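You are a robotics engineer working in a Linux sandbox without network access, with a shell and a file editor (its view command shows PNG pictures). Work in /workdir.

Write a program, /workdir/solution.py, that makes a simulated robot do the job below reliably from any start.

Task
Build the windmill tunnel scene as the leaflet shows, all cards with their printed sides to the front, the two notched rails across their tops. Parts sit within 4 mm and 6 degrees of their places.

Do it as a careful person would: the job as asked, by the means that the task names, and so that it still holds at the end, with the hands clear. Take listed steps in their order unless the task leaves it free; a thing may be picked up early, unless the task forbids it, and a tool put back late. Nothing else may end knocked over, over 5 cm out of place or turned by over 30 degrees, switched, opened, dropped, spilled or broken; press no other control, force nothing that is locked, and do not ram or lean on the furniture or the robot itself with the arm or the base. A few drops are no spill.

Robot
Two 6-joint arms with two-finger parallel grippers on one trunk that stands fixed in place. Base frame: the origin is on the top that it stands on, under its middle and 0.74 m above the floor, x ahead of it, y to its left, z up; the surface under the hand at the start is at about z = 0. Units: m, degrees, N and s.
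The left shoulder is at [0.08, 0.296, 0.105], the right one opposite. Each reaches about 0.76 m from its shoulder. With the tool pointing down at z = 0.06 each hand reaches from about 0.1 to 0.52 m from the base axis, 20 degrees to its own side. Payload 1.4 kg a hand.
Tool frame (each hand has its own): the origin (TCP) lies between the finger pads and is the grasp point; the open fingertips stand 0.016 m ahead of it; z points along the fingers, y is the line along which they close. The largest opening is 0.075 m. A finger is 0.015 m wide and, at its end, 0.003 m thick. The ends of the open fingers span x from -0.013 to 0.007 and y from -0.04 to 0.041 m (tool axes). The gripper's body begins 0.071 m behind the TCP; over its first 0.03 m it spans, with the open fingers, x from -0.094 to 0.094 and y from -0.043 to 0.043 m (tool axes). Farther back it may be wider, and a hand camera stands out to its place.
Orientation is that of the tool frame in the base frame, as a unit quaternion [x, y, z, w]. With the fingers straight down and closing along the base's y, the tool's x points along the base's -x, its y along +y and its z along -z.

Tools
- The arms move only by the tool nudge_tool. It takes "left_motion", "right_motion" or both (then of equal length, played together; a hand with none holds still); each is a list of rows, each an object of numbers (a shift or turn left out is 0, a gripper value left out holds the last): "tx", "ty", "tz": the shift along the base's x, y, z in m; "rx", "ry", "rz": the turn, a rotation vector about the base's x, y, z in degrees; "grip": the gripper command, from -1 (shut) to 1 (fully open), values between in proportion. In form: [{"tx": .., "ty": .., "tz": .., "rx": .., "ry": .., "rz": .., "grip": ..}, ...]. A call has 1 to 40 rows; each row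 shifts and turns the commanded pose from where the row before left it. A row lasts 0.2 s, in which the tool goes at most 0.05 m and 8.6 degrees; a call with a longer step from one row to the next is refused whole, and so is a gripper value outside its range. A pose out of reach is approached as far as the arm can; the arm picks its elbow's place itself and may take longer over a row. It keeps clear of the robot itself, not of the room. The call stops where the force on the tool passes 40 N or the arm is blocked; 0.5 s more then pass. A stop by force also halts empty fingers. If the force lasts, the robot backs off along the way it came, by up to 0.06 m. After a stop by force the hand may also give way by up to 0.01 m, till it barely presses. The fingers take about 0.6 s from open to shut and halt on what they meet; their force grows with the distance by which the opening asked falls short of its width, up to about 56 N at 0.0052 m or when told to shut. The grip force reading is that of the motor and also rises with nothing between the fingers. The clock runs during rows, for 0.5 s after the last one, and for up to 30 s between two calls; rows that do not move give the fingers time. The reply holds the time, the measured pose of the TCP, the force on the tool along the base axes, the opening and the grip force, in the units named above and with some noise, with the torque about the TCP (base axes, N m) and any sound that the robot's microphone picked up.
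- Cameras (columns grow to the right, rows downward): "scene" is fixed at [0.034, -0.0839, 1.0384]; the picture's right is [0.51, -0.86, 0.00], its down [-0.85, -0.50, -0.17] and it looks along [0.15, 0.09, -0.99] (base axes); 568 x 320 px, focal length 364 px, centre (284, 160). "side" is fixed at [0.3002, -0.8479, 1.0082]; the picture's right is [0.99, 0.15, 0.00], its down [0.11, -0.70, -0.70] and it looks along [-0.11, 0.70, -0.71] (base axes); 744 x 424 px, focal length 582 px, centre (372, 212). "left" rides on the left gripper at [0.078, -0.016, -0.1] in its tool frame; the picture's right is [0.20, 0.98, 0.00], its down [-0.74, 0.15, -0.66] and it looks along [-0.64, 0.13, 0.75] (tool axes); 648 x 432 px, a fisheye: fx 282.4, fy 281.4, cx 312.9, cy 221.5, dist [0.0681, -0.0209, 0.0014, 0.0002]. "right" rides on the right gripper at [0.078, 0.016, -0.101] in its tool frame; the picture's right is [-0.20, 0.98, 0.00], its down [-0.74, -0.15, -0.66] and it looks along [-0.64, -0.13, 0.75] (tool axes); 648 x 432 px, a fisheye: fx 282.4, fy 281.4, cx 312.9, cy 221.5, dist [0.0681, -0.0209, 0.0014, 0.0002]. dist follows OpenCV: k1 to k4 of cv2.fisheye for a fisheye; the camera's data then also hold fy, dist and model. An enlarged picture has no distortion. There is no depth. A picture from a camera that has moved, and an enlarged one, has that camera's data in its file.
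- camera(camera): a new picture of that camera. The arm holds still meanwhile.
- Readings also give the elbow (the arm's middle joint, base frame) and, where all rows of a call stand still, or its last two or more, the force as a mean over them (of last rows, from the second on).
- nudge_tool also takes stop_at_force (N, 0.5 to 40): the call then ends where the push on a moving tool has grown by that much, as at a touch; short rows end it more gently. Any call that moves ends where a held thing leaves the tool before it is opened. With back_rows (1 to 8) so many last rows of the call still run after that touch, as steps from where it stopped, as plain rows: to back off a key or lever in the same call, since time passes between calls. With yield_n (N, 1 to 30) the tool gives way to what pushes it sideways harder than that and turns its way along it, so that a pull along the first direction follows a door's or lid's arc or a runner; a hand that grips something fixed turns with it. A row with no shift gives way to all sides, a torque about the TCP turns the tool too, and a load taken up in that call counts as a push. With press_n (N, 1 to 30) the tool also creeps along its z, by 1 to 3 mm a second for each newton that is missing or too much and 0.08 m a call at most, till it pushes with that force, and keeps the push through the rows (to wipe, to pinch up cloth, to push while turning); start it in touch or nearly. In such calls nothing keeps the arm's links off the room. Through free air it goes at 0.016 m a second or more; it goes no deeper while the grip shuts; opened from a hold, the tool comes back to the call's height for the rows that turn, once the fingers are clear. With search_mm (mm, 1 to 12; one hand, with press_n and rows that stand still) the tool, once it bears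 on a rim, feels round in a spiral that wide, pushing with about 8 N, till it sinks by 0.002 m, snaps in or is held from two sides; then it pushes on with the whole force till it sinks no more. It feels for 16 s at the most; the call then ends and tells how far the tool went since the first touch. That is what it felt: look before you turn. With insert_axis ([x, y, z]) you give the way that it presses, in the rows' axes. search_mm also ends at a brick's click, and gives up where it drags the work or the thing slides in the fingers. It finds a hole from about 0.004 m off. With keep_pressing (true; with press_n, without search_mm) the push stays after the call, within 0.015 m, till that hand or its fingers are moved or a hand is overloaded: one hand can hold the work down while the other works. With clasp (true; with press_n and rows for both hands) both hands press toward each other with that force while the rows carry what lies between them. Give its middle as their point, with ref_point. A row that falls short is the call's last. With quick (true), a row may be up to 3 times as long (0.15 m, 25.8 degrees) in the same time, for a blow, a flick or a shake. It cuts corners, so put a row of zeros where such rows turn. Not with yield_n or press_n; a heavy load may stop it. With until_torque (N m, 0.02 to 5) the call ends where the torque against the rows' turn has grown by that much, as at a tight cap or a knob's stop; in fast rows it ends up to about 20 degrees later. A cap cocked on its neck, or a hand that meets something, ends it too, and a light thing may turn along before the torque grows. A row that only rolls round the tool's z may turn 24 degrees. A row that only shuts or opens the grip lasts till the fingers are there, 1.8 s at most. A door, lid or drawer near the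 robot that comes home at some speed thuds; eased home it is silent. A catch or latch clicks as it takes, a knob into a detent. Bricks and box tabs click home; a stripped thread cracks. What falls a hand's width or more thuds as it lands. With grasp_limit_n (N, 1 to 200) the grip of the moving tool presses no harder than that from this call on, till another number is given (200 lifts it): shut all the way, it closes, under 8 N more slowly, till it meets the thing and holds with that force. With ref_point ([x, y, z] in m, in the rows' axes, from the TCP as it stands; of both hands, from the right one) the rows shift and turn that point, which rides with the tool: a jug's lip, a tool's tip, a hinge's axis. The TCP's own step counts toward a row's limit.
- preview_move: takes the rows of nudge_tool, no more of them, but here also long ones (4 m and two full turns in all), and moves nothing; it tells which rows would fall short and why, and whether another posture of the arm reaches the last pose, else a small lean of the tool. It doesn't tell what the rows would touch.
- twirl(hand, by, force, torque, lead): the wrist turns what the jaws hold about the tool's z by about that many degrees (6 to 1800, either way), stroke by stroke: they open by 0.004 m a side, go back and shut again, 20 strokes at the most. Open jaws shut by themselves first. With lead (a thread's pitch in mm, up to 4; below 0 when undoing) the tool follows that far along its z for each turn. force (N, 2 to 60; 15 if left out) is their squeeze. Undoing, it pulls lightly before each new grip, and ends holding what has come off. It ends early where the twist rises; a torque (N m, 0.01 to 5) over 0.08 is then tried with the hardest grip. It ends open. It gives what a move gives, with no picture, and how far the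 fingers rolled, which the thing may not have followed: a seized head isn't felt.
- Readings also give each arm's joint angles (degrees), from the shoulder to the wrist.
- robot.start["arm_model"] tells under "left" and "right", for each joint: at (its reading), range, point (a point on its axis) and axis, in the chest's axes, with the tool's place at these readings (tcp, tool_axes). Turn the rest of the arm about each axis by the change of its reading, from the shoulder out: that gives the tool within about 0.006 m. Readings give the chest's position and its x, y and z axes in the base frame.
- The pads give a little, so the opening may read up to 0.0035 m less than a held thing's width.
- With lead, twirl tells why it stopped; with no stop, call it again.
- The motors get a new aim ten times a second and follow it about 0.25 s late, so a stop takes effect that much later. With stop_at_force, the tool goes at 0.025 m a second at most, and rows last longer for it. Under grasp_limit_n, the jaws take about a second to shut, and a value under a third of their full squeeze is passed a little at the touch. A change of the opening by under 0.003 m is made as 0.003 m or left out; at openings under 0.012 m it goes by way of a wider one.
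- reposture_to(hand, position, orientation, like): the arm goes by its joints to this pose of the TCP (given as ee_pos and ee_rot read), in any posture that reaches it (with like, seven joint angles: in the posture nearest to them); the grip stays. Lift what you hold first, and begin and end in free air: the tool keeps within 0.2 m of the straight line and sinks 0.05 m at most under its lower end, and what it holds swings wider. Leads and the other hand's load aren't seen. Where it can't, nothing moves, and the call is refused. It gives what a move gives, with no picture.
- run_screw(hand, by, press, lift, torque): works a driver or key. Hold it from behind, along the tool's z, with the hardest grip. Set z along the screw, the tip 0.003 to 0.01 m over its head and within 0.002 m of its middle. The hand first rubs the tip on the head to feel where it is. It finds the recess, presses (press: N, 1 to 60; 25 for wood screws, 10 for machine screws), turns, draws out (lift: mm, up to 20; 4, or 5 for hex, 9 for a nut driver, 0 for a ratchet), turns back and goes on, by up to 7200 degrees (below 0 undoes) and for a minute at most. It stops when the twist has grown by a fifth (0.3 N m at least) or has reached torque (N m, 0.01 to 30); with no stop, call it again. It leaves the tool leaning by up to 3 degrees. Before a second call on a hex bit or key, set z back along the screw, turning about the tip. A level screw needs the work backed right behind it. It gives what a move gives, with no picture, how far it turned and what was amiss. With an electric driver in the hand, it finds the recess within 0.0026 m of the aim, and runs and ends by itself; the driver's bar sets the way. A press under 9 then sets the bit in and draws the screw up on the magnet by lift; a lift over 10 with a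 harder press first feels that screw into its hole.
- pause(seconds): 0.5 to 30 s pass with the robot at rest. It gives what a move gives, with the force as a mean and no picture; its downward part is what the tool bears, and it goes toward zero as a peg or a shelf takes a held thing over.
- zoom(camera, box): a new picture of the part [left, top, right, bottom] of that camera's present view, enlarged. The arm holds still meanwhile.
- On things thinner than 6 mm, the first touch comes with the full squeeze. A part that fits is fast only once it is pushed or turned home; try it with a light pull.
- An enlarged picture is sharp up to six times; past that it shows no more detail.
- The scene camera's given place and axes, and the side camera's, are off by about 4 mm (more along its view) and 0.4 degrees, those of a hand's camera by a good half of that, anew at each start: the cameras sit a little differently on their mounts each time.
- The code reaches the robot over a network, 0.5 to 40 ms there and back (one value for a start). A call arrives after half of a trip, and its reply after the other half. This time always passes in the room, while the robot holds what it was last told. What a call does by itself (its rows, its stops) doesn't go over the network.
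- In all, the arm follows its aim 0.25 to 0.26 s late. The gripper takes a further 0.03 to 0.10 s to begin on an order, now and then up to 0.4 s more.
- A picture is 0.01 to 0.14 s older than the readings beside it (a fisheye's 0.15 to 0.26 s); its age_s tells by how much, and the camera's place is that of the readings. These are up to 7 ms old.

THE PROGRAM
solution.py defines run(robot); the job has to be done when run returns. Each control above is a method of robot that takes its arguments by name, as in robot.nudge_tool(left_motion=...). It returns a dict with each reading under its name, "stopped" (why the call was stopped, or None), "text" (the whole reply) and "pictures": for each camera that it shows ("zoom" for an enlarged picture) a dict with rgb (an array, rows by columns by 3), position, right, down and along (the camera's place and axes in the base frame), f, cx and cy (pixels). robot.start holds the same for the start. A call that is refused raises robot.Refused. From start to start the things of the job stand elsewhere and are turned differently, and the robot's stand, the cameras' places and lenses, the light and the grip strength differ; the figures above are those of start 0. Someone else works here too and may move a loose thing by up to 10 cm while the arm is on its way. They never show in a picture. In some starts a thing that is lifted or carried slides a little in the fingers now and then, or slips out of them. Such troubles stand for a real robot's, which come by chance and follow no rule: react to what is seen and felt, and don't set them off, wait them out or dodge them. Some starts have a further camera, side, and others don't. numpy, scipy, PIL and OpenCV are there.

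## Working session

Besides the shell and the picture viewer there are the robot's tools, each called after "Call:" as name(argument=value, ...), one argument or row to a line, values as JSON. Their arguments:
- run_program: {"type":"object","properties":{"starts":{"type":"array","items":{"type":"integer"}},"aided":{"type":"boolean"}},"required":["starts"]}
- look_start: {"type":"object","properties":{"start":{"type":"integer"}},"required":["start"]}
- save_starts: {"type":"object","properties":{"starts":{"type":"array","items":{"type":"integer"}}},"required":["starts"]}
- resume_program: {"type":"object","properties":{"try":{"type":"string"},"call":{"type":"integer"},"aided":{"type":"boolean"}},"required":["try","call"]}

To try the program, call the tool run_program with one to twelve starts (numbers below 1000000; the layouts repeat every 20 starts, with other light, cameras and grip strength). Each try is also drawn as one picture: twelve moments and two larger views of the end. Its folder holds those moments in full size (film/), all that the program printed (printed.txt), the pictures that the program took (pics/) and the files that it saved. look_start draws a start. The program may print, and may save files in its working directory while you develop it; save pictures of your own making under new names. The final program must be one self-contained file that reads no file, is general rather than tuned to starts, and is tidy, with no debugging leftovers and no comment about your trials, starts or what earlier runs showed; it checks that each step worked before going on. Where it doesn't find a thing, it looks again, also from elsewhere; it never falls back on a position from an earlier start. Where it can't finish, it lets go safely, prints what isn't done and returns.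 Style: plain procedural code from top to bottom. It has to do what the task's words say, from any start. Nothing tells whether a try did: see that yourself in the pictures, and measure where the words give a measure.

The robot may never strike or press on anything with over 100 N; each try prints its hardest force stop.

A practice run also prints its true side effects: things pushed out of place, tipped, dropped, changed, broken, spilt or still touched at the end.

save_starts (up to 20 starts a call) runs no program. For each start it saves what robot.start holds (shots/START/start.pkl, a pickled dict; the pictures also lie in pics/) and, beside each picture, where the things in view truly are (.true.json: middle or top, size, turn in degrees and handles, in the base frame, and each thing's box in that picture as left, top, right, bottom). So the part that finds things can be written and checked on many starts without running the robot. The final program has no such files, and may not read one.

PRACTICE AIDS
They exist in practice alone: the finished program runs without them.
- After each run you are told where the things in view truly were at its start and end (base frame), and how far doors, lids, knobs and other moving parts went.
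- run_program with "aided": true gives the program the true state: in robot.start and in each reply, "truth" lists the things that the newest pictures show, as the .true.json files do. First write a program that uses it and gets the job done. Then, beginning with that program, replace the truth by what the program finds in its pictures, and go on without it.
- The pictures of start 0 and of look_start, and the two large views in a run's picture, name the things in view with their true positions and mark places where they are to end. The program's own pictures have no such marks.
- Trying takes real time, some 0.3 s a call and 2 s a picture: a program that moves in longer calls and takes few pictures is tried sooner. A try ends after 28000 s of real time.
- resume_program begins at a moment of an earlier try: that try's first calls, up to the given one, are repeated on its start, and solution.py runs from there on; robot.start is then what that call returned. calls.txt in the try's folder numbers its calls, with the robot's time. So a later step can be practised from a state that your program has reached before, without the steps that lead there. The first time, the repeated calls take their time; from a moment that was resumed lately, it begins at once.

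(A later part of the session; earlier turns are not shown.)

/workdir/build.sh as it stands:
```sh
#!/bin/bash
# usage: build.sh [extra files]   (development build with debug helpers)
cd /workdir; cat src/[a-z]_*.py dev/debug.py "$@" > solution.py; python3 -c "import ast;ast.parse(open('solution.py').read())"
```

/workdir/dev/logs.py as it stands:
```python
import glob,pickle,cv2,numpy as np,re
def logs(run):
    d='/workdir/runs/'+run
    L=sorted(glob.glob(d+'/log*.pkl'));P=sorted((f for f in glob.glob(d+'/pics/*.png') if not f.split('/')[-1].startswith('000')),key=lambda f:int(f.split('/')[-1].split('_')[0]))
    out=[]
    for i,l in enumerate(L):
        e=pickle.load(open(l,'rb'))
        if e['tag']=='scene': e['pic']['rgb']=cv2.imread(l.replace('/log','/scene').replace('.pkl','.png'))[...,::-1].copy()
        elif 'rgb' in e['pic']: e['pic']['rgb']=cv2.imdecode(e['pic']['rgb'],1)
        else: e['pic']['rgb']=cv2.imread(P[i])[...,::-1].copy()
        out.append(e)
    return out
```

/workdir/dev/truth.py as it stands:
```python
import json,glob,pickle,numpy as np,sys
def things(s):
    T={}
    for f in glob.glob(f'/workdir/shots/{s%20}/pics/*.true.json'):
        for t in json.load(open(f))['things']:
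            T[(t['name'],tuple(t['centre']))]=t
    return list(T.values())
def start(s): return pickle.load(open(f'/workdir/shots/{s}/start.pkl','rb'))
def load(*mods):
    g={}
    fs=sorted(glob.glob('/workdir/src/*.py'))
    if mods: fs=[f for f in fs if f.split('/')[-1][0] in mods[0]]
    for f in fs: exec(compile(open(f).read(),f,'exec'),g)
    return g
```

View /workdir/dev/m.png

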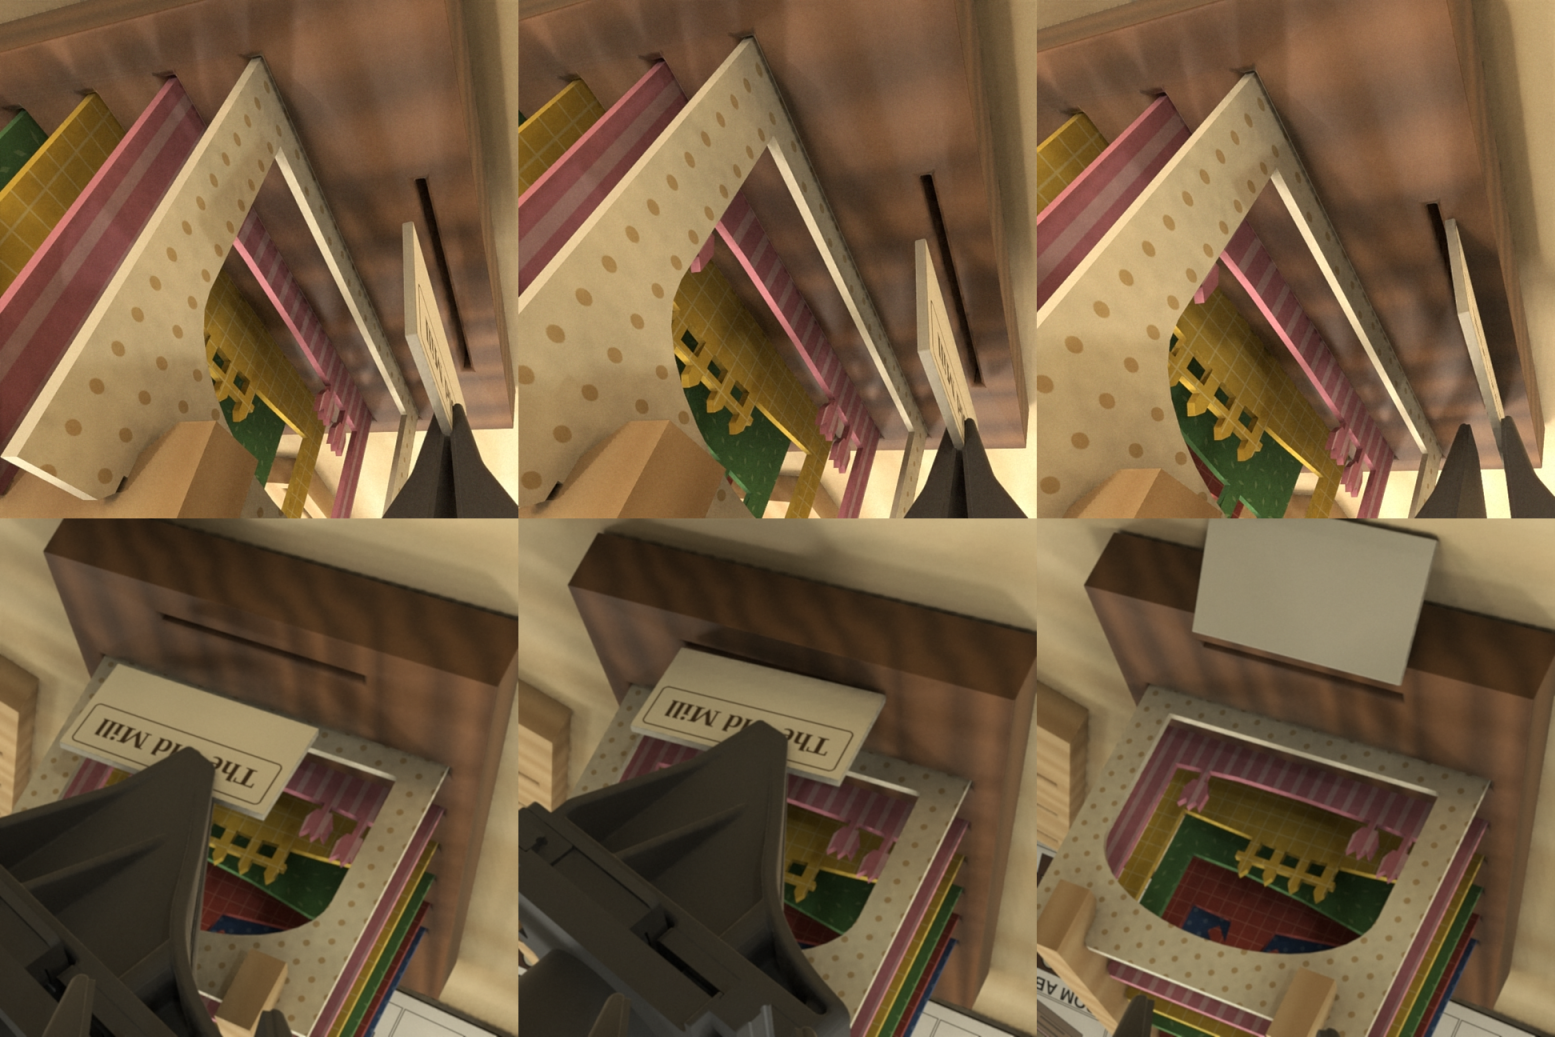

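```bash
cd /workdir && ./build.sh && cat dev/debug.py dev/state.py dev/t30.py; cat runs/037_start93/pics/890_zoom.json
```

```text
# DEBUG
import pickle, time
np.set_printoptions(precision=1, suppress=True, linewidth=200)
LOGN = [0]; TRACE = []; TR = []
def log(cell, tag, reply, **more):
    LOGN[0] += 1
    arms = {s: {k: v for k, v in a.items() if k not in ("lens", "held")} | dict(held=a["held"] and a["held"]["name"]) for s, a in cell["arms"].items()}
    pic = dict(reply["pictures"]["zoom"]) if "zoom" in reply["pictures"] else dict(list(reply["pictures"].values())[0])
    if tag == "scene": cv2.imwrite("scene%03d.png" % LOGN[0], pic["rgb"][..., ::-1])
    else: pic["rgb"] = cv2.imencode(".jpg", np.ascontiguousarray(pic["rgb"]), [1, 97])[1]
    if tag == "scene": del pic["rgb"]
    pickle.dump(dict(tag=tag, pic=pic, truth=reply.get("truth"), arms=arms, room=cell["room"], things={n: {k: v for k, v in t.items() if k != "shape"} for n, t in cell["things"].items()}, **more), open("log%03d.pkl" % LOGN[0], "wb"))
def surveyed(cell):
    log(cell, "whole", cell["robot"].camera(camera="scene"))
def note(*words):
    open("notes.txt", "a").write("[%d] " % LOGN[0] + " ".join(str(w) for w in words) + "\n")
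def trace(*words):
    open("trace.txt", "a").write("[%d] " % LOGN[0] + " ".join(str(w) for w in words) + " | " + " ".join("%.1f,%.1f,%.1f" % tuple(t / MM) for t in TRACE) + "\n")
    TRACE.clear()
def debug_fit(view, res, text, quality):
    im = view.setdefault("overlay", np.ascontiguousarray(view["rgb"][..., ::-1])); P = res["pieces"]
    if len(P["owner"]):
        a = project(view, placed(res["poses"], P["owner"], P["middle"] - 0.6 * P["half"])); b = project(view, placed(res["poses"], P["owner"], P["middle"] + 0.6 * P["half"]))
        for u, v, m in zip(a, b, res["piece_match"]):
            cv2.line(im, tuple(np.int32(u * 16)), tuple(np.int32(v * 16)), (0, 255, 0) if m > 0.6 else (255, 200, 0) if m > 0.25 else (255, 0, 255), 1, cv2.LINE_AA, 4)
    view["line"] = view.get("line", 0) + 16
    t = "%d %s %.2f | " % (LOGN[0], text, quality) + " ".join("%.2f/%d" % m for m in zip(res["match"], res["seen"]))
    cv2.putText(im, t, (3, view["line"]), 0, .5, (0, 0, 0), 3); cv2.putText(im, t, (3, view["line"]), 0, .5, (255, 255, 255), 1)
    cv2.imwrite("fit%03d.jpg" % LOGN[0], im)
def truth_pose(t):
    yaw = (t["yaw"] + 90) * DEG
    return on_table(*t["centre"][:2], yaw) @ shift(z=t["foot_top_z"][0])
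def truth_survey(cell, truth):
    T = {}; rails = 0
    for t in truth:
        c = t["name"].split()[0]; P = truth_pose(t)
        if t["name"] == "slotted base": T["base"] = thing("base", "base", base_shape(), P)
        if c in ORDER and "card" in t["name"]: T[c] = thing(c, "card", card_shape(c), P @ shift(-t["tilt"] * MM) @ turn(Y, t["tilt"] * DEG), "rack 1" if c in ("yellow", "blue", "cream") else "rack 2")
        if "title card" in t["name"]: T["title"] = thing("title", "title", title_shape(), P, "rack 2")
        if c == "battery": T["light"] = thing("light", "light", light_shape(), P)
        if c == "notched":
            rails += 1; T["rail %d" % rails] = thing("rail %d" % rails, "rail", rail_shape(), P)
    T["rack 1"] = thing("rack 1", "rack", rack_shape(3), level(T["blue"]["T"]))
    T["rack 2"] = thing("rack 2", "rack", rack_shape(4), level(T["red"]["T"]) @ shift(18 * MM))
    for t in T.values():
        if t["on"]:
            x = (inv(T[t["on"]]["T"]) @ t["T"])[0, 3]; xs = T[t["on"]]["shape"]["title slots"]
            t["rest"] = shift(xs[abs(xs - x).argmin()], 0, RACK_FLOOR)
    cell["things"] = T
    far = max(corners_of(t)[:, 0].max() for t in T.values())
    far = max([far] + [t["centre"][0] + 0.165 for t in truth if "spacing" in t["name"]])
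    cell["room"] = dict(cell["room"], leaflet=(shift(far + 0.005) @ turn(Y, 30 * DEG), np.array([0, -1, 0]), np.array([0.2, 1, 0.35])))
def log_play(arm, reply, rows, pace, cut):
    s = arm["side"]; q = np.radians(reply[s + "_joint angles"])[JOINTS]; place = forward(arm, q)[:3, 3]; J = jacobian(arm, q, place)[:3]
    q = q + J.T @ np.linalg.solve(J @ J.T + 0.2 ** 2 * np.eye(3), reply[s + "_ee_pos"] - place)
    open("play.txt", "a").write(" ".join("%.3f" % v for v in [LOGN[0], s == "left", rows, pace, bool(cut), bool(arm["held"]), *arm["command"] / DEG, *q / DEG, *reply[s + "_contact_force"]]) + "\n")
_make_view, _cropped = make_view, cropped
def make_view(picture): return dict(_make_view(picture), rgb=picture["rgb"])
def cropped(view, points, border=60):
    v = _cropped(view, points, border); low = np.int32(np.round(view["centre"] - v["centre"]))
    return dict(v, rgb=view["rgb"][low[1]:low[1] + v["size"][1], low[0]:low[0] + v["size"][0]])
from truth import *
from logs import logs
g=load();exec(open('/workdir/dev/debug.py').read(),g);globals().update(g)
g['note']=lambda *w:print(*w)
from mont import mont
def shape_of(t):
    k=t['kind']
    return base_shape() if k=='base' else card_shape(t['name'] if t['name'] in ORDER else None) if k=='card' else title_shape() if k=='title' else rail_shape() if k=='rail' else light_shape() if k=='light' else rack_shape(3 if t['name']=='rack 1' else 4)
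def cell_of(e):
    cell=dict(things={n:dict(dict(missed=0),**t,shape=shape_of(t)) for n,t in e['things'].items()},arms={s:dict(a) for s,a in e['arms'].items()},room=e['room'] if isinstance(e['room'],dict) else dict(zip(('mast','leaflet'),e['room'])))
    for a in cell['arms'].values():
        a.setdefault('shift',np.eye(4))
        if 'shifted' in a: m=a.pop('shifted');a.update(point=a['point']-m,tool=shift(*-m)@a['tool'],shift=shift(*m))
    for a in cell['arms'].values(): a['held']=cell['things'][a['held']] if a['held'] else None
    return cell
def last(): return sorted(glob.glob('/workdir/runs/*'))[-1].split('/')[-1]
def rect(v,T,u,w,origin,ur,wr,s=6,grid=5):
    """rectified picture of the plane origin + a*u + b*w in frame T (mm)"""
    a,b=np.meshgrid(np.arange(ur[0],ur[1],1/s),np.arange(wr[1],wr[0],-1/s))
    P=(np.array(origin)+a[...,None]*u+b[...,None]*w)*MM
    uv=project(v,moved(T,P.reshape(-1,3))).reshape(a.shape+(2,)).astype(np.float32)
    im=cv2.remap(np.ascontiguousarray(v['rgb'][...,::-1]),uv,None,cv2.INTER_CUBIC)
    for i in range(-200,200,grid):
        for j in range(-200,200,grid):
            if grid: cv2.circle(im,(int(round((i-ur[0])*s)),int(round((wr[1]-j)*s))),1,(255,255,255) if i%(2*grid) or j%(2*grid) else (0,255,255),-1)
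    return im
def replay(L,n):
    e=L[n-1];cell=cell_of(e);arm=cell['arms'][e['side']];v=make_view(e['pic']);v['T']=tool_of(arm)@arm['eye']
    return cell,arm,v
def true_in_base(e,item):
    """true centre of the part in the base's frame (mm), and the estimate's own centre"""
    tb=[t for t in e['truth'] if t['name'].startswith('slotted')]
    key={'rail':'notched','light':'battery','title':'white title'}.get(item['kind'],item['name'])
    tr=[t for t in e['truth'] if t['name'].startswith(key)]
    if not tb or not tr: return None
    t=min(tr,key=lambda t:np.linalg.norm(t['centre']-item['T'][:3,3]))
    return moved(inv(truth_pose(tb[0])),t['centre'])/MM
def est_in_base(B,T,item): return moved(inv(B)@T,[0,0,(0.035 if item['kind']=='light' else item['shape']['high'][2])/2])/MM
from state import *
import sys
run=sys.argv[1];key=sys.argv[2]
prev=None
for i,f in enumerate(sorted(glob.glob('/workdir/runs/%s/log*.pkl'%run))):
    e=pickle.load(open(f,'rb'))
    for t in e['truth'] or []:
        if key in t['name']:
            c=np.r_[np.array(t['centre'])/MM,t['yaw'],t['tilt']]
            if prev is None or abs(c-prev).max()>1.5: print(i+1,e['tag'],e.get('side'),t['name'],c)
            prev=c
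{"position": [-0.0148, 0.1641, 0.2306], "right": [0.0833, 0.8367, -0.5412], "down": [0.2256, 0.5132, 0.8281], "along": [0.9706, -0.1911, -0.1459], "f": 1168.8, "cx": 243.2, "cy": 800.9, "age_s": 0.193}
```

Call:
run_program(
  starts=[93],
  aided=true,
)

```text
start 93: the program ran to its end; ended at 1221 s after 903 calls; force stops 0; side effects: none; picture: runs/038_start93/film.png
truly, at the start (base frame, m): slotted base middle [0.375, 0.1, 0.012], turned -84.0 degrees; cream arch card middle [0.474, 0.314, 0.063], turned -89.0 degrees; pink tulip card middle [0.446, -0.128, 0.063], turned -108.0 degrees; yellow fence card middle [0.402, 0.313, 0.063], turned -89.0 degrees; green tree card middle [0.48, -0.14, 0.063], turned -108.0 degrees; red windmill card middle [0.412, -0.117, 0.063], turned -108.0 degrees; blue sky card middle [0.438, 0.313, 0.063], turned -89.0 degrees; white title card middle [0.376, -0.105, 0.023], turned -108.0 degrees; battery tea light middle [0.146, 0.068, 0.018], turned -102.0 degrees; notched top rail middle [0.187, 0.29, 0.012], turned -36.0 degrees; notched top rail middle [0.295, 0.295, 0.012], turned -5.0 degrees; spacing stick middle [0.36, -0.29, 0.007], turned 0.0 degrees; spacing stick middle [0.36, -0.345, 0.007], turned 0.0 degrees; letter d block middle [0.365, -0.417, 0.012], turned -90.0 degrees; letter t block middle [0.44, -0.417, 0.012], turned -90.0 degrees; card rack middle [0.439, 0.313, 0.01], turned -89.0 degrees
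truly, at the end (base frame, m): slotted base middle [0.375, 0.101, 0.012], turned -84.0 degrees; cream arch card middle [0.31, 0.093, 0.066], turned -83.0 degrees; pink tulip card middle [0.331, 0.095, 0.066], turned -83.0 degrees; yellow fence card middle [0.353, 0.098, 0.066], turned -83.0 degrees; green tree card middle [0.375, 0.1, 0.066], turned -83.0 degrees; red windmill card middle [0.397, 0.103, 0.066], turned -83.0 degrees; blue sky card middle [0.419, 0.105, 0.066], turned -84.0 degrees; white title card middle [0.258, 0.09, 0.015], turned -84.0 degrees; battery tea light middle [0.456, 0.11, 0.033], turned -135.0 degrees; notched top rail middle [0.359, 0.143, 0.121], turned -83.0 degrees; notched top rail middle [0.37, 0.054, 0.121], turned -84.0 degrees; red clamp bar middle [0.238, -0.63, 0.005], turned -90.0 degrees; brad tin middle [0.305, 0.655, 0.008], turned -80.0 degrees; letter e block middle [0.29, -0.485, 0.012], turned -90.0 degrees; fern stamp middle [0.305, 0.74, 0.009], turned -96.0 degrees; letter n block middle [0.29, -0.417, 0.012], turned -90.0 degrees
Setback: the light isn't where it was
Setback: the title isn't all the way home
Setback: the fingers have missed the title
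Setback: the fingers have missed the title
Setback: the fingers have missed the title
Setback: the title isn't where it was
Setback: the title isn't where it was
Setback: the title isn't where it was
Stopped: too many setbacks
Not in place: title
```

```bash
cd /workdir && grep -n "== title" runs/038_start93/notes.txt | head -3; awk '/== title/{f=1} f' runs/038_start93/notes.txt | head -42 | cut -c1-200; cd dev; python3 t30.py 038_start93 title; grep press ../runs/038_start93/trace.txt | tail -1; grep -n "" ../runs/038_start93/trace.txt | tail -22 | head -12 | cut -c1-250
```

```text
211:[84] == title right merit -2.3 0.0 base [-95.   0.] [ 0.   0.3 -0.9] [ 0.  9. 27.]
244:[95] == title left merit -3.1 0.0 base [-95.   0.] [ 0.  -0.8 -0.6] [ 0. 27. 27.]
253:[98] == title left merit -3.7 0.0 base [-95.   0.] [ 0.  -0.3 -0.9] [ 0. -9. 27.]
[84] == title right merit -2.3 0.0 base [-95.   0.] [ 0.   0.3 -0.9] [ 0.  9. 27.]
[85]   quality 0.81 rack 2
[85]   found title 0.72 [ 0.8  2.  -1. ]
[85] took title opening 1.5
[85]   watch seen 0.89 facing 0.80 [112.4 -35.1 128.4  79.3 144.7  99.2]
[85]   watch seen 0.89 facing 0.89 [112.7 -14.9 124.1  83.3 147.9 110.4]
[85]   watch seen 0.89 facing 0.82 [117.1 -29.4 130.2  82.1 148.1 104.8]
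[85]   watch seen 0.89 facing 0.67 [ 98.4 -47.5 121.7  76.3 131.1  81.2]
[86]   quality 0.81 base
[87]   quality 0.57 base
[87]   quality 0.53 base
[87]   watched [[-0.4, -3.2, -11.4], [-0.1, -3.3, -9.4]]
[87]   look [[0.6, -8.5, 2.0], [0.2, -8.6, 3.6]]
[88]   quality 0.76 base
[88]   look [[0.1, 2.4, 1.3], [0.2, 2.4, 0.9]]
[89]   quality 0.79 base
[89]   look [[0.6, -0.7, 0.4], [0.6, -0.7, 0.1]]
[89]   left -5.2
[90]   quality 0.53 base
[90]   over [[-0.6, 0.5, 6.4], [-0.2, 0.5, 6.1]] [-0.3 -9.6 -0.3]
[91]   quality 0.65 base
[91]   set title match 0.50 [-0.  -0.9 -0. ] [ 0.  -7.8  0. ]
[92]   quality 0.46 base
[92]   quality 0.47 base
[92]   watch seen 0.67 facing 0.76 [101.9 -39.9 130.8  69.8 136.9  81.8]
[93]   quality 0.59 base
[93]   quality 0.68 base
[93]   over [[-0.5, 3.1, 4.6], [-0.4, 3.1, 4.9]] [ 0.3 -8.9 -0.1]
[93] SETBACK the title isn't all the way home
[94]   locate base [('base', 0.0, '0.79/341', [377.0, 101.0]), ('base', 0.0, '0.79/341', [377.0, 101.0]), ('base', 0.0, '0.79/341', [377.0, 101.0]), ('base', 0.0, '0.79/341', [377.0, 101.0]), ('base',
[94]   locate rack 2 [('rack', 0.0, '0.87/71', [430.0, -121.0]), ('rack', 0.0, '0.87/71', [430.0, -121.0]), ('rack', 0.0, '0.82/71', [431.0, -121.0]), ('rack', 0.0, '0.56/71', [465.0, -133.0]), ('rack
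[94]   locate rack 1 [('rack', 0.0, '0.81/60', [442.0, 315.0]), ('rack', 0.0, '0.81/60', [442.0, 315.0]), ('rack', 0.0, '0.81/60', [442.0, 315.0]), ('rack', 0.0, '0.73/60', [443.0, 331.0]), ('rack', 0
[94]   leaflet 0.5360000000000003 0.5182242890987144
[95] == title left merit -3.1 0.0 base [-95.   0.] [ 0.  -0.8 -0.6] [ 0. 27. 27.]
[96]   quality 0.70 base
[96]   found title 0.38 [-1.2  0.8 -1.2]
[96] took title opening 0.0
[96] SETBACK the fingers have missed the title
[97]   locate base [('base', 0.0, '0.79/341', [377.0, 101.0]), ('base', 0.0, '0.79/341', [377.0, 101.0]), ('base', 0.0, '0.79/340', [378.0, 101.0]), ('base', 0.0, '0.79/341', [377.0, 101.0]), ('base',
[97]   locate rack 2 [('rack', 0.0, '0.87/71', [430.0, -121.0]), ('rack', 0.0, '0.87/71', [430.0, -121.0]), ('rack', 0.0, '0.83/71', [430.0, -121.0]), ('rack', 0.0, '0.55/71', [438.0, -99.0]), ('rack'
[97]   locate rack 1 [('rack', 0.0, '0.83/60', [442.0, 316.0]), ('rack', 0.0, '0.83/60', [442.0, 315.0]), ('rack', 0.0, '0.83/60', [442.0, 315.0]), ('rack', 0.0, '0.74/60', [443.0, 332.0]), ('rack', 0
[97]   leaflet 0.5360000000000003 0.5181737719276093
1 scene None white title card [ 376. -105.   23. -108.    0.]
86 hand right white title card [277.  85.  61. -83.  10.]
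88 hand right white title card [275.  95.  58. -84.  11.]
89 hand right white title card [277.  93.  57. -84.  10.]
90 hand left white title card [275.  93.  43. -84.  11.]
91 hand right white title card [274.  92.  41. -84.  13.]
92 hand left white title card [258.  90.  15. -84. 142.]
[89] press 0.0 | -2.7,-2.5,-10.3 -1.2,-0.3,-6.5 -1.1,-1.0,-3.6 -0.1,-0.7,-1.3 1.6,1.3,2.7 2.3,1.2,3.5
65:[80] steer 1 | -1.3,-0.0,0.4 -1.1,0.1,0.3 0.3,0.3,0.3
66:[81] steer 3 | 3.9,-0.2,13.8 5.1,0.9,15.0 1.4,0.4,5.6 0.7,0.5,2.7
67:[85] steer 3 | -3.1,-1.4,-19.3 -2.3,-1.0,-13.3 -0.8,-0.5,-6.0 0.6,0.7,0.2
68:[85] steer 3 | -3.8,0.7,-12.0 -3.9,-0.1,-9.7 -1.1,-0.1,-3.0 -0.6,0.0,-0.5
69:[85] steer 1 | -0.6,-0.1,-0.5
70:[85] steer 6 | 6.9,0.0,18.8 6.9,0.6,18.1 4.6,0.0,11.8 3.6,-0.1,10.8 2.9,0.1,7.5 0.7,-0.3,2.1 0.4,-0.5,0.3
71:[87] steer 3 | 7.2,-0.5,-5.3 6.4,-0.1,-3.3 1.2,-1.1,-1.7 -1.0,-1.6,-0.2 -1.4,0.3,0.3 1.9,0.1,1.5 1.1,1.5,1.3 0.9,0.6,-0.1 -0.1,-0.5,0.1
72:[88] steer 1 | -2.6,-0.1,-0.3 -1.4,0.4,-1.0 1.2,-1.0,-0.3 -1.5,-0.9,-0.9 -0.6,0.3,-0.1
73:[89] press 0.0 | -2.7,-2.5,-10.3 -1.2,-0.3,-6.5 -1.1,-1.0,-3.6 -0.1,-0.7,-1.3 1.6,1.3,2.7 2.3,1.2,3.5
74:[90] steer 2 | 2.5,1.5,7.4 0.8,-0.1,2.4
75:[96] steer 2 | 12.4,-1.5,-7.3 5.4,-0.5,-2.5 -0.4,0.4,0.4
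76:[96] steer 3 | 10.4,0.3,-6.8 6.9,-0.7,-4.0 3.0,0.8,-2.2 -0.2,0.4,-0.7
```

```bash
cd /workdir/runs/038_start93 && python3 /workdir/dev/mont.py 2 1 fit087.jpg fit090.jpg fit086.jpg fit093.jpg; cat /workdir/src/d_fit.py
```

```text
# ---------------------------------------------------------------- pictures and shape fitting

# Colours as (log red/green, log green/blue), with their spreads.
COLOURS = dict(blue=((-0.16, -0.24), (0.13, 0.13)), red=((0.80, 0.26), (0.16, 0.14)),
               green=((-0.21, 0.58), (0.14, 0.16)), yellow=((0.29, 0.93), (0.12, 0.22)),
               pink=((0.50, 0.06), (0.13, 0.11)), cream=((0.16, 0.25), (0.08, 0.10)),
               white=((0.11, 0.16), (0.08, 0.08)), brown=((0.35, 0.31), (0.08, 0.09)),
               wood=((0.23, 0.35), (0.08, 0.09)))


def make_view(picture):
    rgb = cv2.GaussianBlur(picture["rgb"].astype(np.float32), (0, 0), 0.8)
    r, g, b = cv2.split(np.log(rgb + 6))
    return dict(T=frame([picture["right"], picture["down"], picture["along"]], picture["position"]),
                f=picture["f"], centre=np.array([picture["cx"], picture["cy"]]) - 0.5,
                size=np.array(rgb.shape[1::-1]), tone=cv2.merge([(r + g + b) / 3, r - g, g - b]), maps={})


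def cropped(view, points, border=60):
    """The part of a view round these points."""
    uv = project(view, points)
    low = np.clip(uv.min(axis=0) - border, 0, view["size"] - border).astype(int)
    high = np.clip(uv.max(axis=0) + border, low + border, view["size"]).astype(int)
    part = np.s_[low[1]:high[1], low[0]:high[0]]
    return dict(view, centre=view["centre"] - low, size=high - low, tone=view["tone"][part].copy(), maps={})


def project(view, points):
    c = (points - view["T"][:3, 3]) @ view["T"][:3, :3]
    return view["centre"] + view["f"] * c[..., :2] / np.maximum(c[..., 2:], 0.01)


def within(view, uv, border=3):
    return ((uv > border) & (uv < view["size"] - 1 - border)).all(axis=-1)


def sample(image, uv):
    flat = uv.reshape(-1, uv.shape[-2], 2).astype(np.float32)
    return cv2.remap(image, flat, None, cv2.INTER_LINEAR, borderMode=cv2.BORDER_REPLICATE).reshape(
        uv.shape[:-1] + image.shape[2:])


def likeness(view, colour):
    """A picture, 0 to 1, of how well each pixel has that colour."""
    if colour not in view["maps"]:
        middle, spread = COLOURS[colour]
        off = (view["tone"][..., 1:] - np.float32(middle)) / np.float32(spread)
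        view["maps"][colour] = 1 / (1 + ((off ** 2).sum(axis=-1) / 2.5) ** 2)
    return view["maps"][colour]


def edge_maps(view, blur):
    """Eight pictures of the sharp edges, by their direction, each spread out by blur pixels."""
    if ("edges", blur) not in view["maps"]:
        gx, gy = [cv2.Sobel(view["tone"], cv2.CV_32F, i, 1 - i, scale=1 / 8) for i in (1, 0)]
        xx, yy, xy = (gx * gx).sum(axis=-1), (gy * gy).sum(axis=-1), (gx * gy).sum(axis=-1)
        strength = (xx + yy) / (xx + yy + 0.04 ** 2)
        twice = np.arctan2(2 * xy, xx - yy)
        disc = cv2.getStructuringElement(cv2.MORPH_ELLIPSE, (blur | 1, blur | 1))
        maps = (cv2.GaussianBlur(cv2.dilate(strength * np.maximum(np.cos(twice - k * np.pi / 4), 0) ** 2, disc),
                                 (0, 0), blur / 2) for k in range(8))
        view["maps"]["edges", blur] = np.array([np.float16(m - 0.7 * cv2.blur(m, (12 * blur + 1,) * 2)) for m in maps])
    return view["maps"]["edges", blur]


def solid(T, corners, grow=0.0):
    """The planes of a convex piece that can hide other things."""
    planes = ConvexHull(moved(T, corners)).equations
    planes[:, 3] -= grow
    return planes


def solid_of(item, grow=0.0):
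    return solid(item["T"], box_corners(item["shape"]["low"], item["shape"]["high"]), grow)


def hidden(eye, points, solids):
    blocked = np.zeros(len(points), bool)
    for planes in solids:
        start, slope = planes[:, :3] @ eye + planes[:, 3], (points - eye) @ planes[:, :3].T
        t = -start / np.where(slope == 0, 1e-12, slope)
        enter, leave = np.where(slope < 0, t, 0).max(axis=1), np.where(slope >= 0, t, 1).min(axis=1)
        blocked |= np.maximum(enter, 0) < np.minimum(leave, 1) - 1e-6
    return blocked


def shown(view, points, solids):
    return within(view, project(view, points)) & ~hidden(view["T"][:3, 3], points, solids)


def visible_pieces(view, items, solids):
    """The edge pieces of these things that the picture should show."""
    eye, found = view["T"][:3, 3], []
    own = [solid_of(item, 0.3 * MM) for item in items]
    for i, item in enumerate(items):
        rows, R = item["shape"]["pieces"].copy(), item["T"][:3, :3]
        half, n1, n2 = rows[:, 3:6] @ R.T, rows[:, 6:9] @ R.T, rows[:, 9:12] @ R.T
        lip, ray = rows[:, 12] == LIP, unit(eye - moved(item["T"], rows[:, :3]))
        f1, f2 = (n1 * ray).sum(axis=1), (n2 * ray).sum(axis=1)
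        # Seen from a low angle, an opening begins at the top of its chamfer.
        rows[:, :3] += (lip & (f2 < -f1))[:, None] * CHAMFER * (rows[:, 6:9] - rows[:, 9:12])
        p = moved(item["T"], rows[:, :3])
        ends = project(view, np.stack([p - half, p + half]))
        normal = unit((ends[1] - ends[0]) @ [[0, 1], [-1, 0]])
        outward = np.where(lip[:, None], -n2, n1 + n2)
        facing = np.sign(((project(view, p + 0.1 * MM * outward) - project(view, p)) * normal).sum(axis=1))
        crease = ~lip & (np.minimum(f1, f2) > 0)
        use = np.where(lip, (f1 > 0.25) & (f2 < 0.02), np.maximum(f1, f2) > 0)
        use &= within(view, ends).all(axis=0) & (np.linalg.norm(ends[1] - ends[0], axis=1) > 3)
        # Where a face is seen edge on, its two edges merge; keep the outer one.
        use &= ~crease | (np.minimum(f1, f2) > 0.04) & (abs((n1 * n2).sum(axis=1)) < 0.9)
        for planes in own[:i] + own[i + 1:]:                        # the lip of a filled slot is not plain
            use &= ~lip | ((p @ planes[:, :3].T + planes[:, 3]).max(axis=1) > 2 * MM)
        in_front = solids + own[:i] + own[i + 1:] + [solid_of(item, -0.3 * MM)] * (item["kind"] in RAILS)
        for end in (-0.7, 0.7):
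            use[use] = ~hidden(eye, (p + end * half + 0.6 * MM * ray)[use], in_front)
        weight = np.where(crease, 0.5, 1.0)
        found.append(np.c_[rows[:, :6], facing, lip, crease, weight, np.full(len(p), i)][use])
    rows = np.vstack(found)
    return dict(middle=rows[:, :3], half=rows[:, 3:6], facing=rows[:, 6], lip=rows[:, 7] > 0, crease=rows[:, 8] > 0,
                weight=rows[:, 9], owner=rows[:, 10].astype(int))


def freedom(F, shifts, turns, members):
    """Lets the things numbered in members move together, by these spreads along and about F's axes."""
    return dict(F=F, spread=np.r_[np.ones(3) * shifts, np.ones(3) * turns], members=list(members))


def displacement(free, z):
    return free["F"] @ screw(z * free["spread"]) @ inv(free["F"])


def poses_at(items, freedoms, z):
    poses = np.array([item["T"] for item in items])
    for free, part in zip(freedoms, z.reshape(-1, 6)):
        poses[free["members"]] = displacement(free, part) @ poses[free["members"]]
    return poses


def placed(poses, owner, points):
    return np.einsum("nij,nj->ni", poses[owner, :3, :3], points) + poses[owner, :3, 3]


def pixel_rates(view, freedoms, owner, points):
    """How each point moves in the picture with each freedom: (points, 2, freedoms)."""
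    rates = []
    for free in freedoms:
        axes, arm = free["F"][:3, :3].T, points - free["F"][:3, 3]
        motion = np.concatenate([axes[:, None] + 0 * arm, np.cross(axes[:, None], arm)])
        rates.append(motion * free["spread"][:, None, None] * np.isin(owner, free["members"])[:, None])
    return ((project(view, points + 1e-3 * np.concatenate(rates)) - project(view, points)) * 1e3).transpose(1, 2, 0)


def find_edges(view, items, pieces, poses, reach):
    """Looks across each piece for edges: their strength at each offset in pixels, from -reach to reach."""
    owner = pieces["owner"]
    p = placed(poses, owner, pieces["middle"])
    uv = project(view, p)
    along = project(view, placed(poses, owner, pieces["middle"] + pieces["half"])) - uv
    normal = unit(along @ [[0, 1], [-1, 0]]) * pieces["facing"][:, None]
    across = np.arange(-reach - 3, reach + 4)
    grid = (uv[:, None, None] + np.linspace(-0.7, 0.7, 7)[:, None, None] * along[:, None, None]
            + across[:, None] * normal[:, None, None])
    tone = sample(view["tone"], grid).mean(axis=1)
    slope = (tone[:, 4:-2] - tone[:, 2:-4]) / 2
    strength = np.linalg.norm(slope, axis=-1)
    strength[pieces["lip"]] = np.maximum(slope[pieces["lip"], :, 0], 0)
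    for i, item in enumerate(items):
        mine = (owner == i) & ~pieces["lip"] & ~pieces["crease"]
        if item["shape"]["colour"] and mine.any():
            like = sample(likeness(view, item["shape"]["colour"]), grid[mine]).mean(axis=1)
            inner, outer = np.maximum(like[:, :-6], like[:, 1:-5]), like[:, 6:]
            strength[mine] *= np.clip(0.6 + inner - outer, 0.2, 1)
    return p, normal, strength * within(view, uv)[:, None]


def refine(view, items, freedoms, pieces, z, widths):
    """Pulls the pieces onto the nearest edges, ever more strictly. Gives z and how well each piece matches."""
    for width in widths:
        reach = int(2.5 * width + 2)
        p, normal, strength = find_edges(view, items, pieces, poses_at(items, freedoms, z), reach)
        rates = np.einsum("ni,nik->nk", normal, pixel_rates(view, freedoms, pieces["owner"], p))
        left, middle, right = strength[:, :-2], strength[:, 1:-1], strength[:, 2:]
        peak = (middle > left) & (middle >= right)
        curve = np.minimum(left + right - 2 * middle, -1e-9)
        offset = np.arange(1 - reach, reach) + peak * 0.5 * (left - right) / curve
        sure = peak * middle ** 2 / (middle ** 2 + 0.015 ** 2)
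        step = np.zeros_like(z)
        for _ in range(3):
            near = sure * np.exp(-0.5 * ((offset - (rates @ step)[:, None]) / width) ** 2)
            vote = near * np.sqrt(middle)
            aim = (vote * offset).sum(axis=1) / (vote.sum(axis=1) + 1e-12)
            weight = near.max(axis=1) * pieces["weight"] / (0.5 * width + 0.3) ** 2
            normal_matrix = rates.T @ (rates * weight[:, None]) + np.eye(len(z))
            step = np.linalg.solve(normal_matrix, rates.T @ (weight * aim) - z)
        z = z + step
    return z, near.max(axis=1)


def rough_starts(view, items, freedoms, pieces, solids, count):
    """Tries many displacements on blurred edge and colour pictures; gives the best distinct ones."""
    rng, poses = np.random.default_rng(0), np.array([item["T"] for item in items])
    pick = rng.permutation(len(pieces["owner"]))[:220]
    owner = pieces["owner"][pick]
    points = placed(poses, owner, pieces["middle"][pick])
    along = project(view, placed(poses, owner, (pieces["middle"] + pieces["half"])[pick])) - project(view, points)
    layer = np.round(np.arctan2(along[:, 0], -along[:, 1]) * 8 / np.pi).astype(int) % 8
    weight, colours = pieces["weight"][pick], []
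    own = [solid_of(item) for item in items]
    for i, item in enumerate(items):
        probes = moved(item["T"], item["shape"]["probes"])
        probes = probes[shown(view, probes, solids + own[:i] + own[i + 1:])]
        if len(probes):
            points, owner = np.vstack([points, probes]), np.r_[owner, [i] * len(probes)]
            layer, weight = np.r_[layer, [8 + len(colours)] * len(probes)], np.r_[weight, [0.7] * len(probes)]
            colours.append(likeness(view, item["shape"]["colour"]))
    uv = project(view, points).astype(np.float32)
    rates = pixel_rates(view, freedoms, owner, points).reshape(2 * len(uv), -1).astype(np.float32)
    metric = rates.T @ rates / len(uv)
    # Only the directions that move the picture are searched.
    size, directions = np.linalg.eigh(metric)
    directions, size = directions[:, size > 1], np.sqrt(size[size > 1])
    if not len(size):
        return [np.zeros(len(metric))]

    def rated(maps, z):
        at = uv + ((z @ directions.T).astype(np.float32) @ rates.T).reshape(len(z), -1, 2)
        at = np.clip(at + 0.5, 0, view["size"] - 1).astype(np.int32)
        return maps[layer, at[..., 1], at[..., 0]] @ weight - 0.3 * (z ** 2).sum(axis=1)

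    z = rng.standard_normal((6000 if size.max() > 12 else 1500, len(size))) * 1.15
    for blur in (9, 5, 3):
        tints = [np.float16(cv2.GaussianBlur(c, (0, 0), blur / 2))[None] for c in colours]
        maps = np.concatenate([edge_maps(view, blur)] + tints)
        for _ in range(2):
            score = np.concatenate([rated(maps, z[i:i + 500]) for i in range(0, len(z), 500)])
            best = []
            for _ in range(6 * count):
                best.append(z[score.argmax()])
                score[np.linalg.norm((z - best[-1]) * size, axis=1) < blur] = -np.inf
            best = np.array(best)
            z = np.repeat(best, 40, axis=0)
            z = np.vstack([best, z + rng.standard_normal(z.shape) * np.minimum(0.6 * blur / size, 0.6)])
    return list(best[:count] @ directions.T)


def fit(view, items, freedoms, solids=(), starts=5, z=None):
    """Fits the things to the picture. Gives their poses, how well each matches (0 to 1) and each freedom's move."""
    solids, z = list(solids), np.zeros(6 * len(freedoms)) if z is None else z
    at = lambda z: [dict(item, T=T) for item, T in zip(items, poses_at(items, freedoms, z))]
    pieces = visible_pieces(view, at(z), solids)
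    if len(pieces["owner"]) > 5:
        tries = [refine(view, items, freedoms, pieces, start, (4, 2.5, 1.5, 1) if starts else (2.5, 1.5))
                 for start in [z] + (rough_starts(view, items, freedoms, pieces, solids, starts) if starts else [])]
        z = max(tries, key=lambda t: t[1] @ pieces["weight"] - 0.3 * t[0] @ t[0])[0]
        pieces = visible_pieces(view, at(z), solids)
    match = np.zeros(len(pieces["owner"]))
    if len(match) > 5:
        z, match = refine(view, items, freedoms, pieces, z, (2, 1.3, 1, 1))
    seen = np.bincount(pieces["owner"], pieces["weight"], len(items))
    good = np.bincount(pieces["owner"], pieces["weight"] * match, len(items))
    return dict(poses=poses_at(items, freedoms, z), match=good / (seen + 1), seen=seen, z=z,
                moves=[displacement(free, part) for free, part in zip(freedoms, z.reshape(-1, 6))],
                pieces=pieces, piece_match=match)
```

View /workdir/dev/m.png

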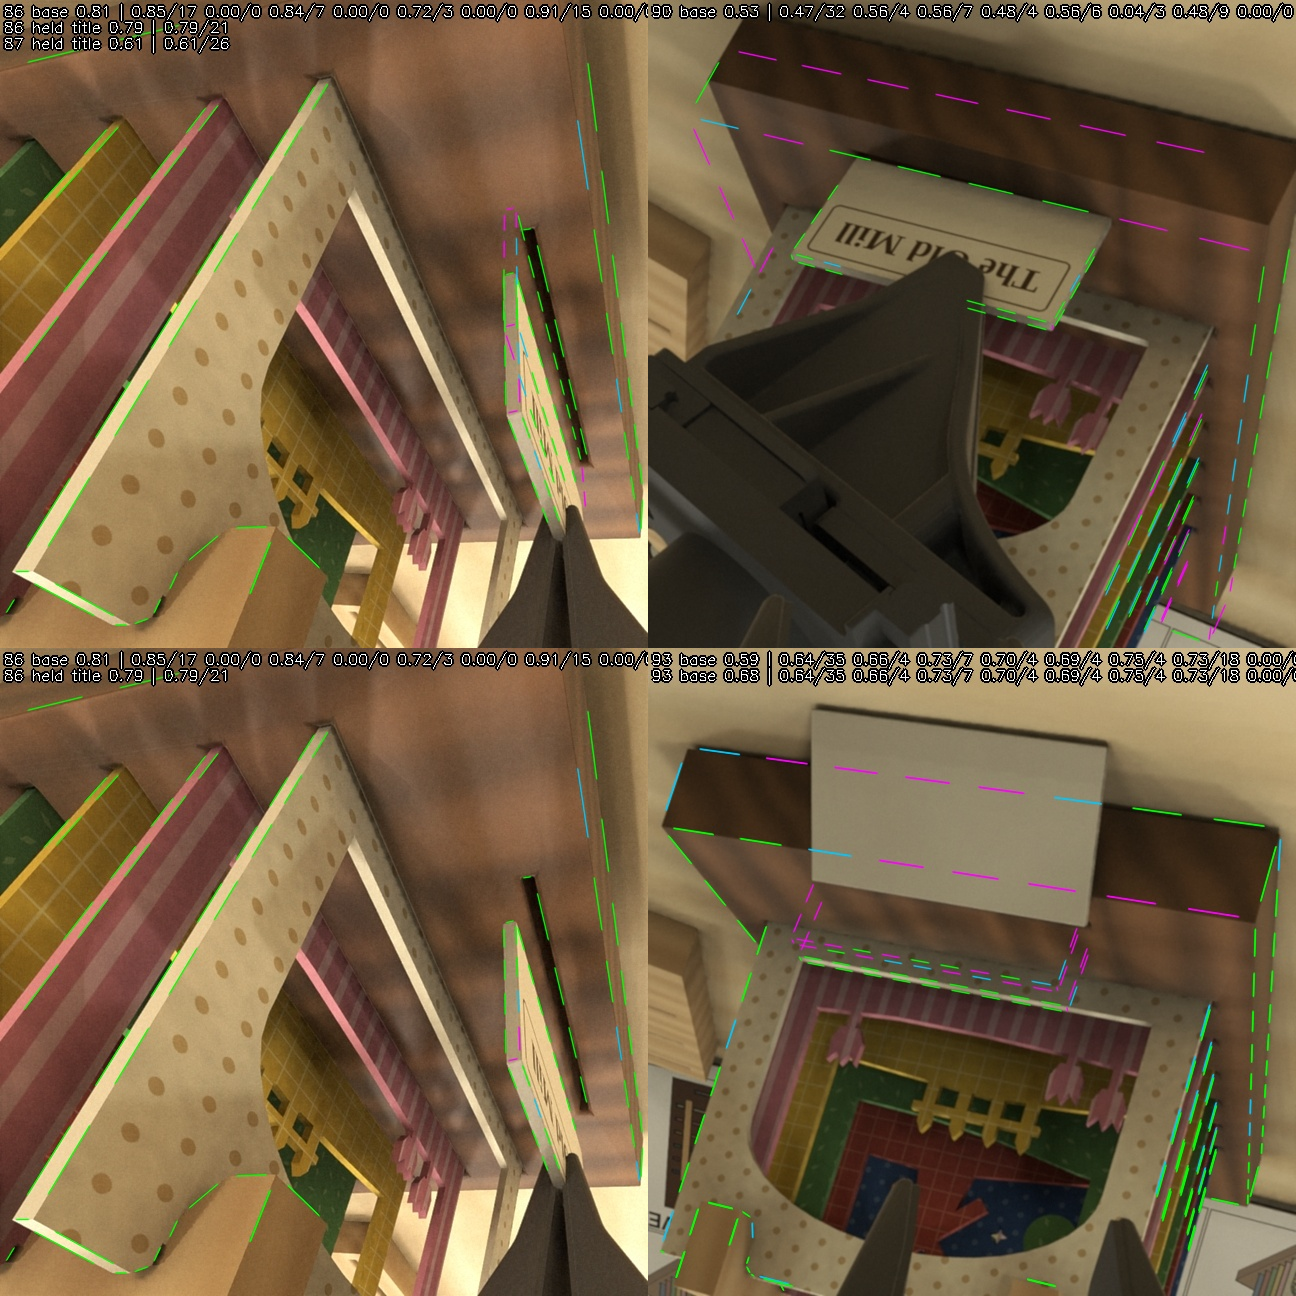

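```bash
cd /workdir && for d in runs/*; do n=$(ls $d/log*.pkl 2>/dev/null | wc -l); [ $n -gt 0 ] && echo -n "$(basename $d):$n "; done; echo; cat dev/logs.py dev/truth.py; cat src/g_tune.py; df -h . | tail -1
```

```text
010_start0:24 011_start0:61 012_start0:8 013_start0:55 013_start3:45 015_start0:15 015_start3:85 016_start21:88 016_start22:86 016_start24:85 016_start25:90 017_start26:89 017_start27:130 017_start28:87 017_start29:110 017_start30:93 017_start31:93 017_start33:47 017_start37:111 018_start20:81 018_start29:78 018_start31:91 018_start32:85 018_start33:100 018_start34:77 018_start35:81 018_start36:79 018_start38:83 018_start39:87 020_start40:78 020_start44:86 020_start47:127 020_start53:107 021_start40:82 021_start41:83 021_start42:93 021_start43:97 021_start45:84 021_start53:94 022_start43:102 022_start46:89 022_start48:87 022_start49:89 022_start53:110 022_start57:108 023_start50:87 023_start51:92 023_start52:15 023_start54:112 023_start55:90 023_start56:95 023_start58:90 023_start59:88 023_start60:86 023_start61:57 023_start62:96 023_start64:88 024_start51:102 024_start52:106 024_start60:95 024_start61:96 024_start64:94 024_start65:94 024_start66:96 024_start67:116 024_start68:97 024_start69:99 024_start70:105 024_start71:103 026_start100:91 026_start75:103 026_start80:89 026_start84:97 026_start85:98 026_start86:94 026_start87:136 026_start88:90 026_start89:94 026_start90:90 026_start91:100 026_start95:97 034_start1:98 034_start124:103 034_start64:108 034_start7:136 036_start0:101 036_start13:120 036_start5:106 036_start9:192 038_start93:112 
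import glob,pickle,cv2,numpy as np,re
def logs(run):
    d='/workdir/runs/'+run
    L=sorted(glob.glob(d+'/log*.pkl'));P=sorted((f for f in glob.glob(d+'/pics/*.png') if not f.split('/')[-1].startswith('000')),key=lambda f:int(f.split('/')[-1].split('_')[0]))
    out=[]
    for i,l in enumerate(L):
        e=pickle.load(open(l,'rb'))
        if e['tag']=='scene': e['pic']['rgb']=cv2.imread(l.replace('/log','/scene').replace('.pkl','.png'))[...,::-1].copy()
        elif 'rgb' in e['pic']: e['pic']['rgb']=cv2.imdecode(e['pic']['rgb'],1)
        else: e['pic']['rgb']=cv2.imread(P[i])[...,::-1].copy()
        out.append(e)
    return out
import json,glob,pickle,numpy as np,sys
def things(s):
    T={}
    for f in glob.glob(f'/workdir/shots/{s%20}/pics/*.true.json'):
        for t in json.load(open(f))['things']:
            T[(t['name'],tuple(t['centre']))]=t
    return list(T.values())
def start(s): return pickle.load(open(f'/workdir/shots/{s}/start.pkl','rb'))
def load(*mods):
    g={}
    fs=sorted(glob.glob('/workdir/src/*.py'))
    if mods: fs=[f for f in fs if f.split('/')[-1][0] in mods[0]]
    for f in fs: exec(compile(open(f).read(),f,'exec'),g)
    return g


# ---------------------------------------------------------------- calibration
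# The joints' readings and the cameras' mounts are off by several degrees and millimetres. Pictures of the
# base from several postures of both arms tell by how much.

def solve_calibration(cell, guess):
    """Adjusts the base's pose, the joints' offsets and the camera mounts to the sights. Gives the worst misfit."""
    arms = list(cell["arms"].values())
    joints = np.array([0.6, 0.35, 0.8, 3, 1.6, 2.5]) * DEG
    spread = np.r_[9 * MM, 9 * MM, 0.7 * DEG, np.tile([*joints] + [2.2 * MM] * 3 + [0.25 * DEG] * 3 + [3 * MM] * 3, 2)]

    def move_of(arm, own):
        """The arm's shift that, in spite of the offsets, leaves the tool about where it was read at the start."""
        return arm["first"] + own[12:] - forward(arm, arm["first reading"] + own[:6])[:3, 3]

    def misfits(z):
        x = z * spread
        base, rows = guess @ on_table(*x[:3]), []
        for arm, own in zip(arms, x[3:].reshape(2, 15)):
            if arm["sights"]:
                q, seen = map(np.array, zip(*arm["sights"]))
                eyes = shift(*move_of(arm, own)) @ forward(arm, q + own[:6]) @ arm["mount"] @ screw(own[6:12])
                D = inv(base) @ eyes @ seen
                rows.append(np.c_[D[:, :3, 3] / (0.8 * MM), rotvec(D) / (0.2 * DEG)])
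        return np.vstack(rows)

    z = least_squares(lambda z: np.r_[misfits(z).ravel(), z], np.zeros(len(spread)), loss="soft_l1", f_scale=2.5).x
    x = z * spread
    for arm, own in zip(arms, x[3:].reshape(2, 15)):
        arm.update(error=own[:6], eye=arm["mount"] @ screw(own[6:12]), shift=shift(*move_of(arm, own)))
    cell["things"]["base"]["T"] = guess @ on_table(*x[:3])
    return abs(misfits(z)).max()


def lookouts(cell, arm, target, count):
    """Postures that have the target in view and differ from each other as much as they can."""
    q = postures_facing(cell, arm, target, 0.22, 0.28, 40 * DEG)
    if not len(q):
        return []
    chosen = [q[abs(q[:, 5]).argmin()]]
    while len(chosen) < min(count, len(q)):
        apart = np.linalg.norm((q[:, None] - chosen) * (1, 1, 1, 1, 1, 0.6), axis=-1).min(axis=1)
        chosen.append(q[apart.argmax()])
    return chosen[:1] + sorted(chosen[1:], key=lambda q: q[5])


def calibrate(cell):
    base, poor = cell["things"]["base"], 0
    first, guess = base["T"], level(base["T"])
    base["T"] = guess
    for arm in cell["arms"].values():
        arm["sights"] = []
    for arm in cell["arms"].values():
        for q in lookouts(cell, arm, moved(base["T"], BASE_TOP * Z), 6):
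            with suppress(Blocked):
                travel(cell, arm, q, 0, WIDE)
                view = hand_picture(cell, arm, moved(base["T"], box_corners((-0.13, -0.1, 0.02), (0.13, 0.1, 0.02))))
                wide = 1 / (1 + len(arm["sights"]))
                free = [freedom(base["T"], np.array([9, 9, 0]) * MM * wide, (0, 0, 2 * DEG * wide), [0]),
                        freedom(tool_of(arm), 7 * MM * wide, 2.6 * DEG * wide ** 0.7, [0])]
                found = fit(view, [base], free, screens(cell, arm, [base]), 12)
                debug_fit(view, found, "calibrate", found["match"][0])
                note("  sight %.2f" % found["match"][0])
                poor = 0 if found["match"][0] > 0.72 else poor + 1
                if poor == 2:
                    raise Missing("the base isn't where it was")
                if not poor:
                    arm["sights"].append((arm["read"], inv(view["T"]) @ found["poses"][0]))
                    misfit = solve_calibration(cell, guess)
        travel(cell, arm, PARKED)
        if len(arm["sights"]) < 4 or misfit > 7:
            raise Trouble("the %s arm's pictures of the base don't agree" % arm["side"])
        note(arm["side"], len(arm["sights"]), "misfit %.1f" % misfit, arm["error"] / DEG, (inv(arm["mount"]) @ arm["eye"])[:3, 3] / MM, (base["T"] - guess)[:2, 3] / MM)
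    cell["scene"]["T"] = base["T"] @ inv(first) @ cell["scene"]["T"]
/dev/vda        252G   13G   69G  16% /
```

```bash
cd /workdir && python3 - <<'EOF'
import glob,re,collections
import numpy as np
rows=[]
for f in sorted(glob.glob('runs/0[2-3]*/notes.txt')):
    L=open(f).read().split('\n');name=None
    for i,l in enumerate(L):
        m=re.match(r'\[\d+\] == (.*?) (left|right) merit',l)
        if m: name=m.group(1)
        if '  watched' in l or '  over [[' in l:
            n=l.split(']')[0]
            q=[float(x.split()[2]) for x in L[max(0,i-4):i] if x.startswith(n+']') and 'quality' in x]
            if q: rows.append((f.split('/')[1],n,name,'watched' if 'watched' in l else 'over',max(q),l.split(']',1)[1][:70]))
q=np.array([r[4] for r in rows]);print(len(q),np.histogram(q,[0.5,0.55,0.6,0.65,0.7,0.75,0.8,1])[0])
for r in rows:
    if r[4]<0.62: print(*r)
EOF
```

```text
1562 [  1   2   0  14 133 426 986]
022_start53 [103 title watched 0.55    watched [[0.5, -1.5, 0.6], [0.5, -1.6, 1.6]]
038_start93 [87 title watched 0.57    watched [[-0.4, -3.2, -11.4], [-0.1, -3.3, -9.4]]
038_start93 [90 title over 0.53    over [[-0.6, 0.5, 6.4], [-0.2, 0.5, 6.1]] [-0.3 -9.6 -0.3]
```

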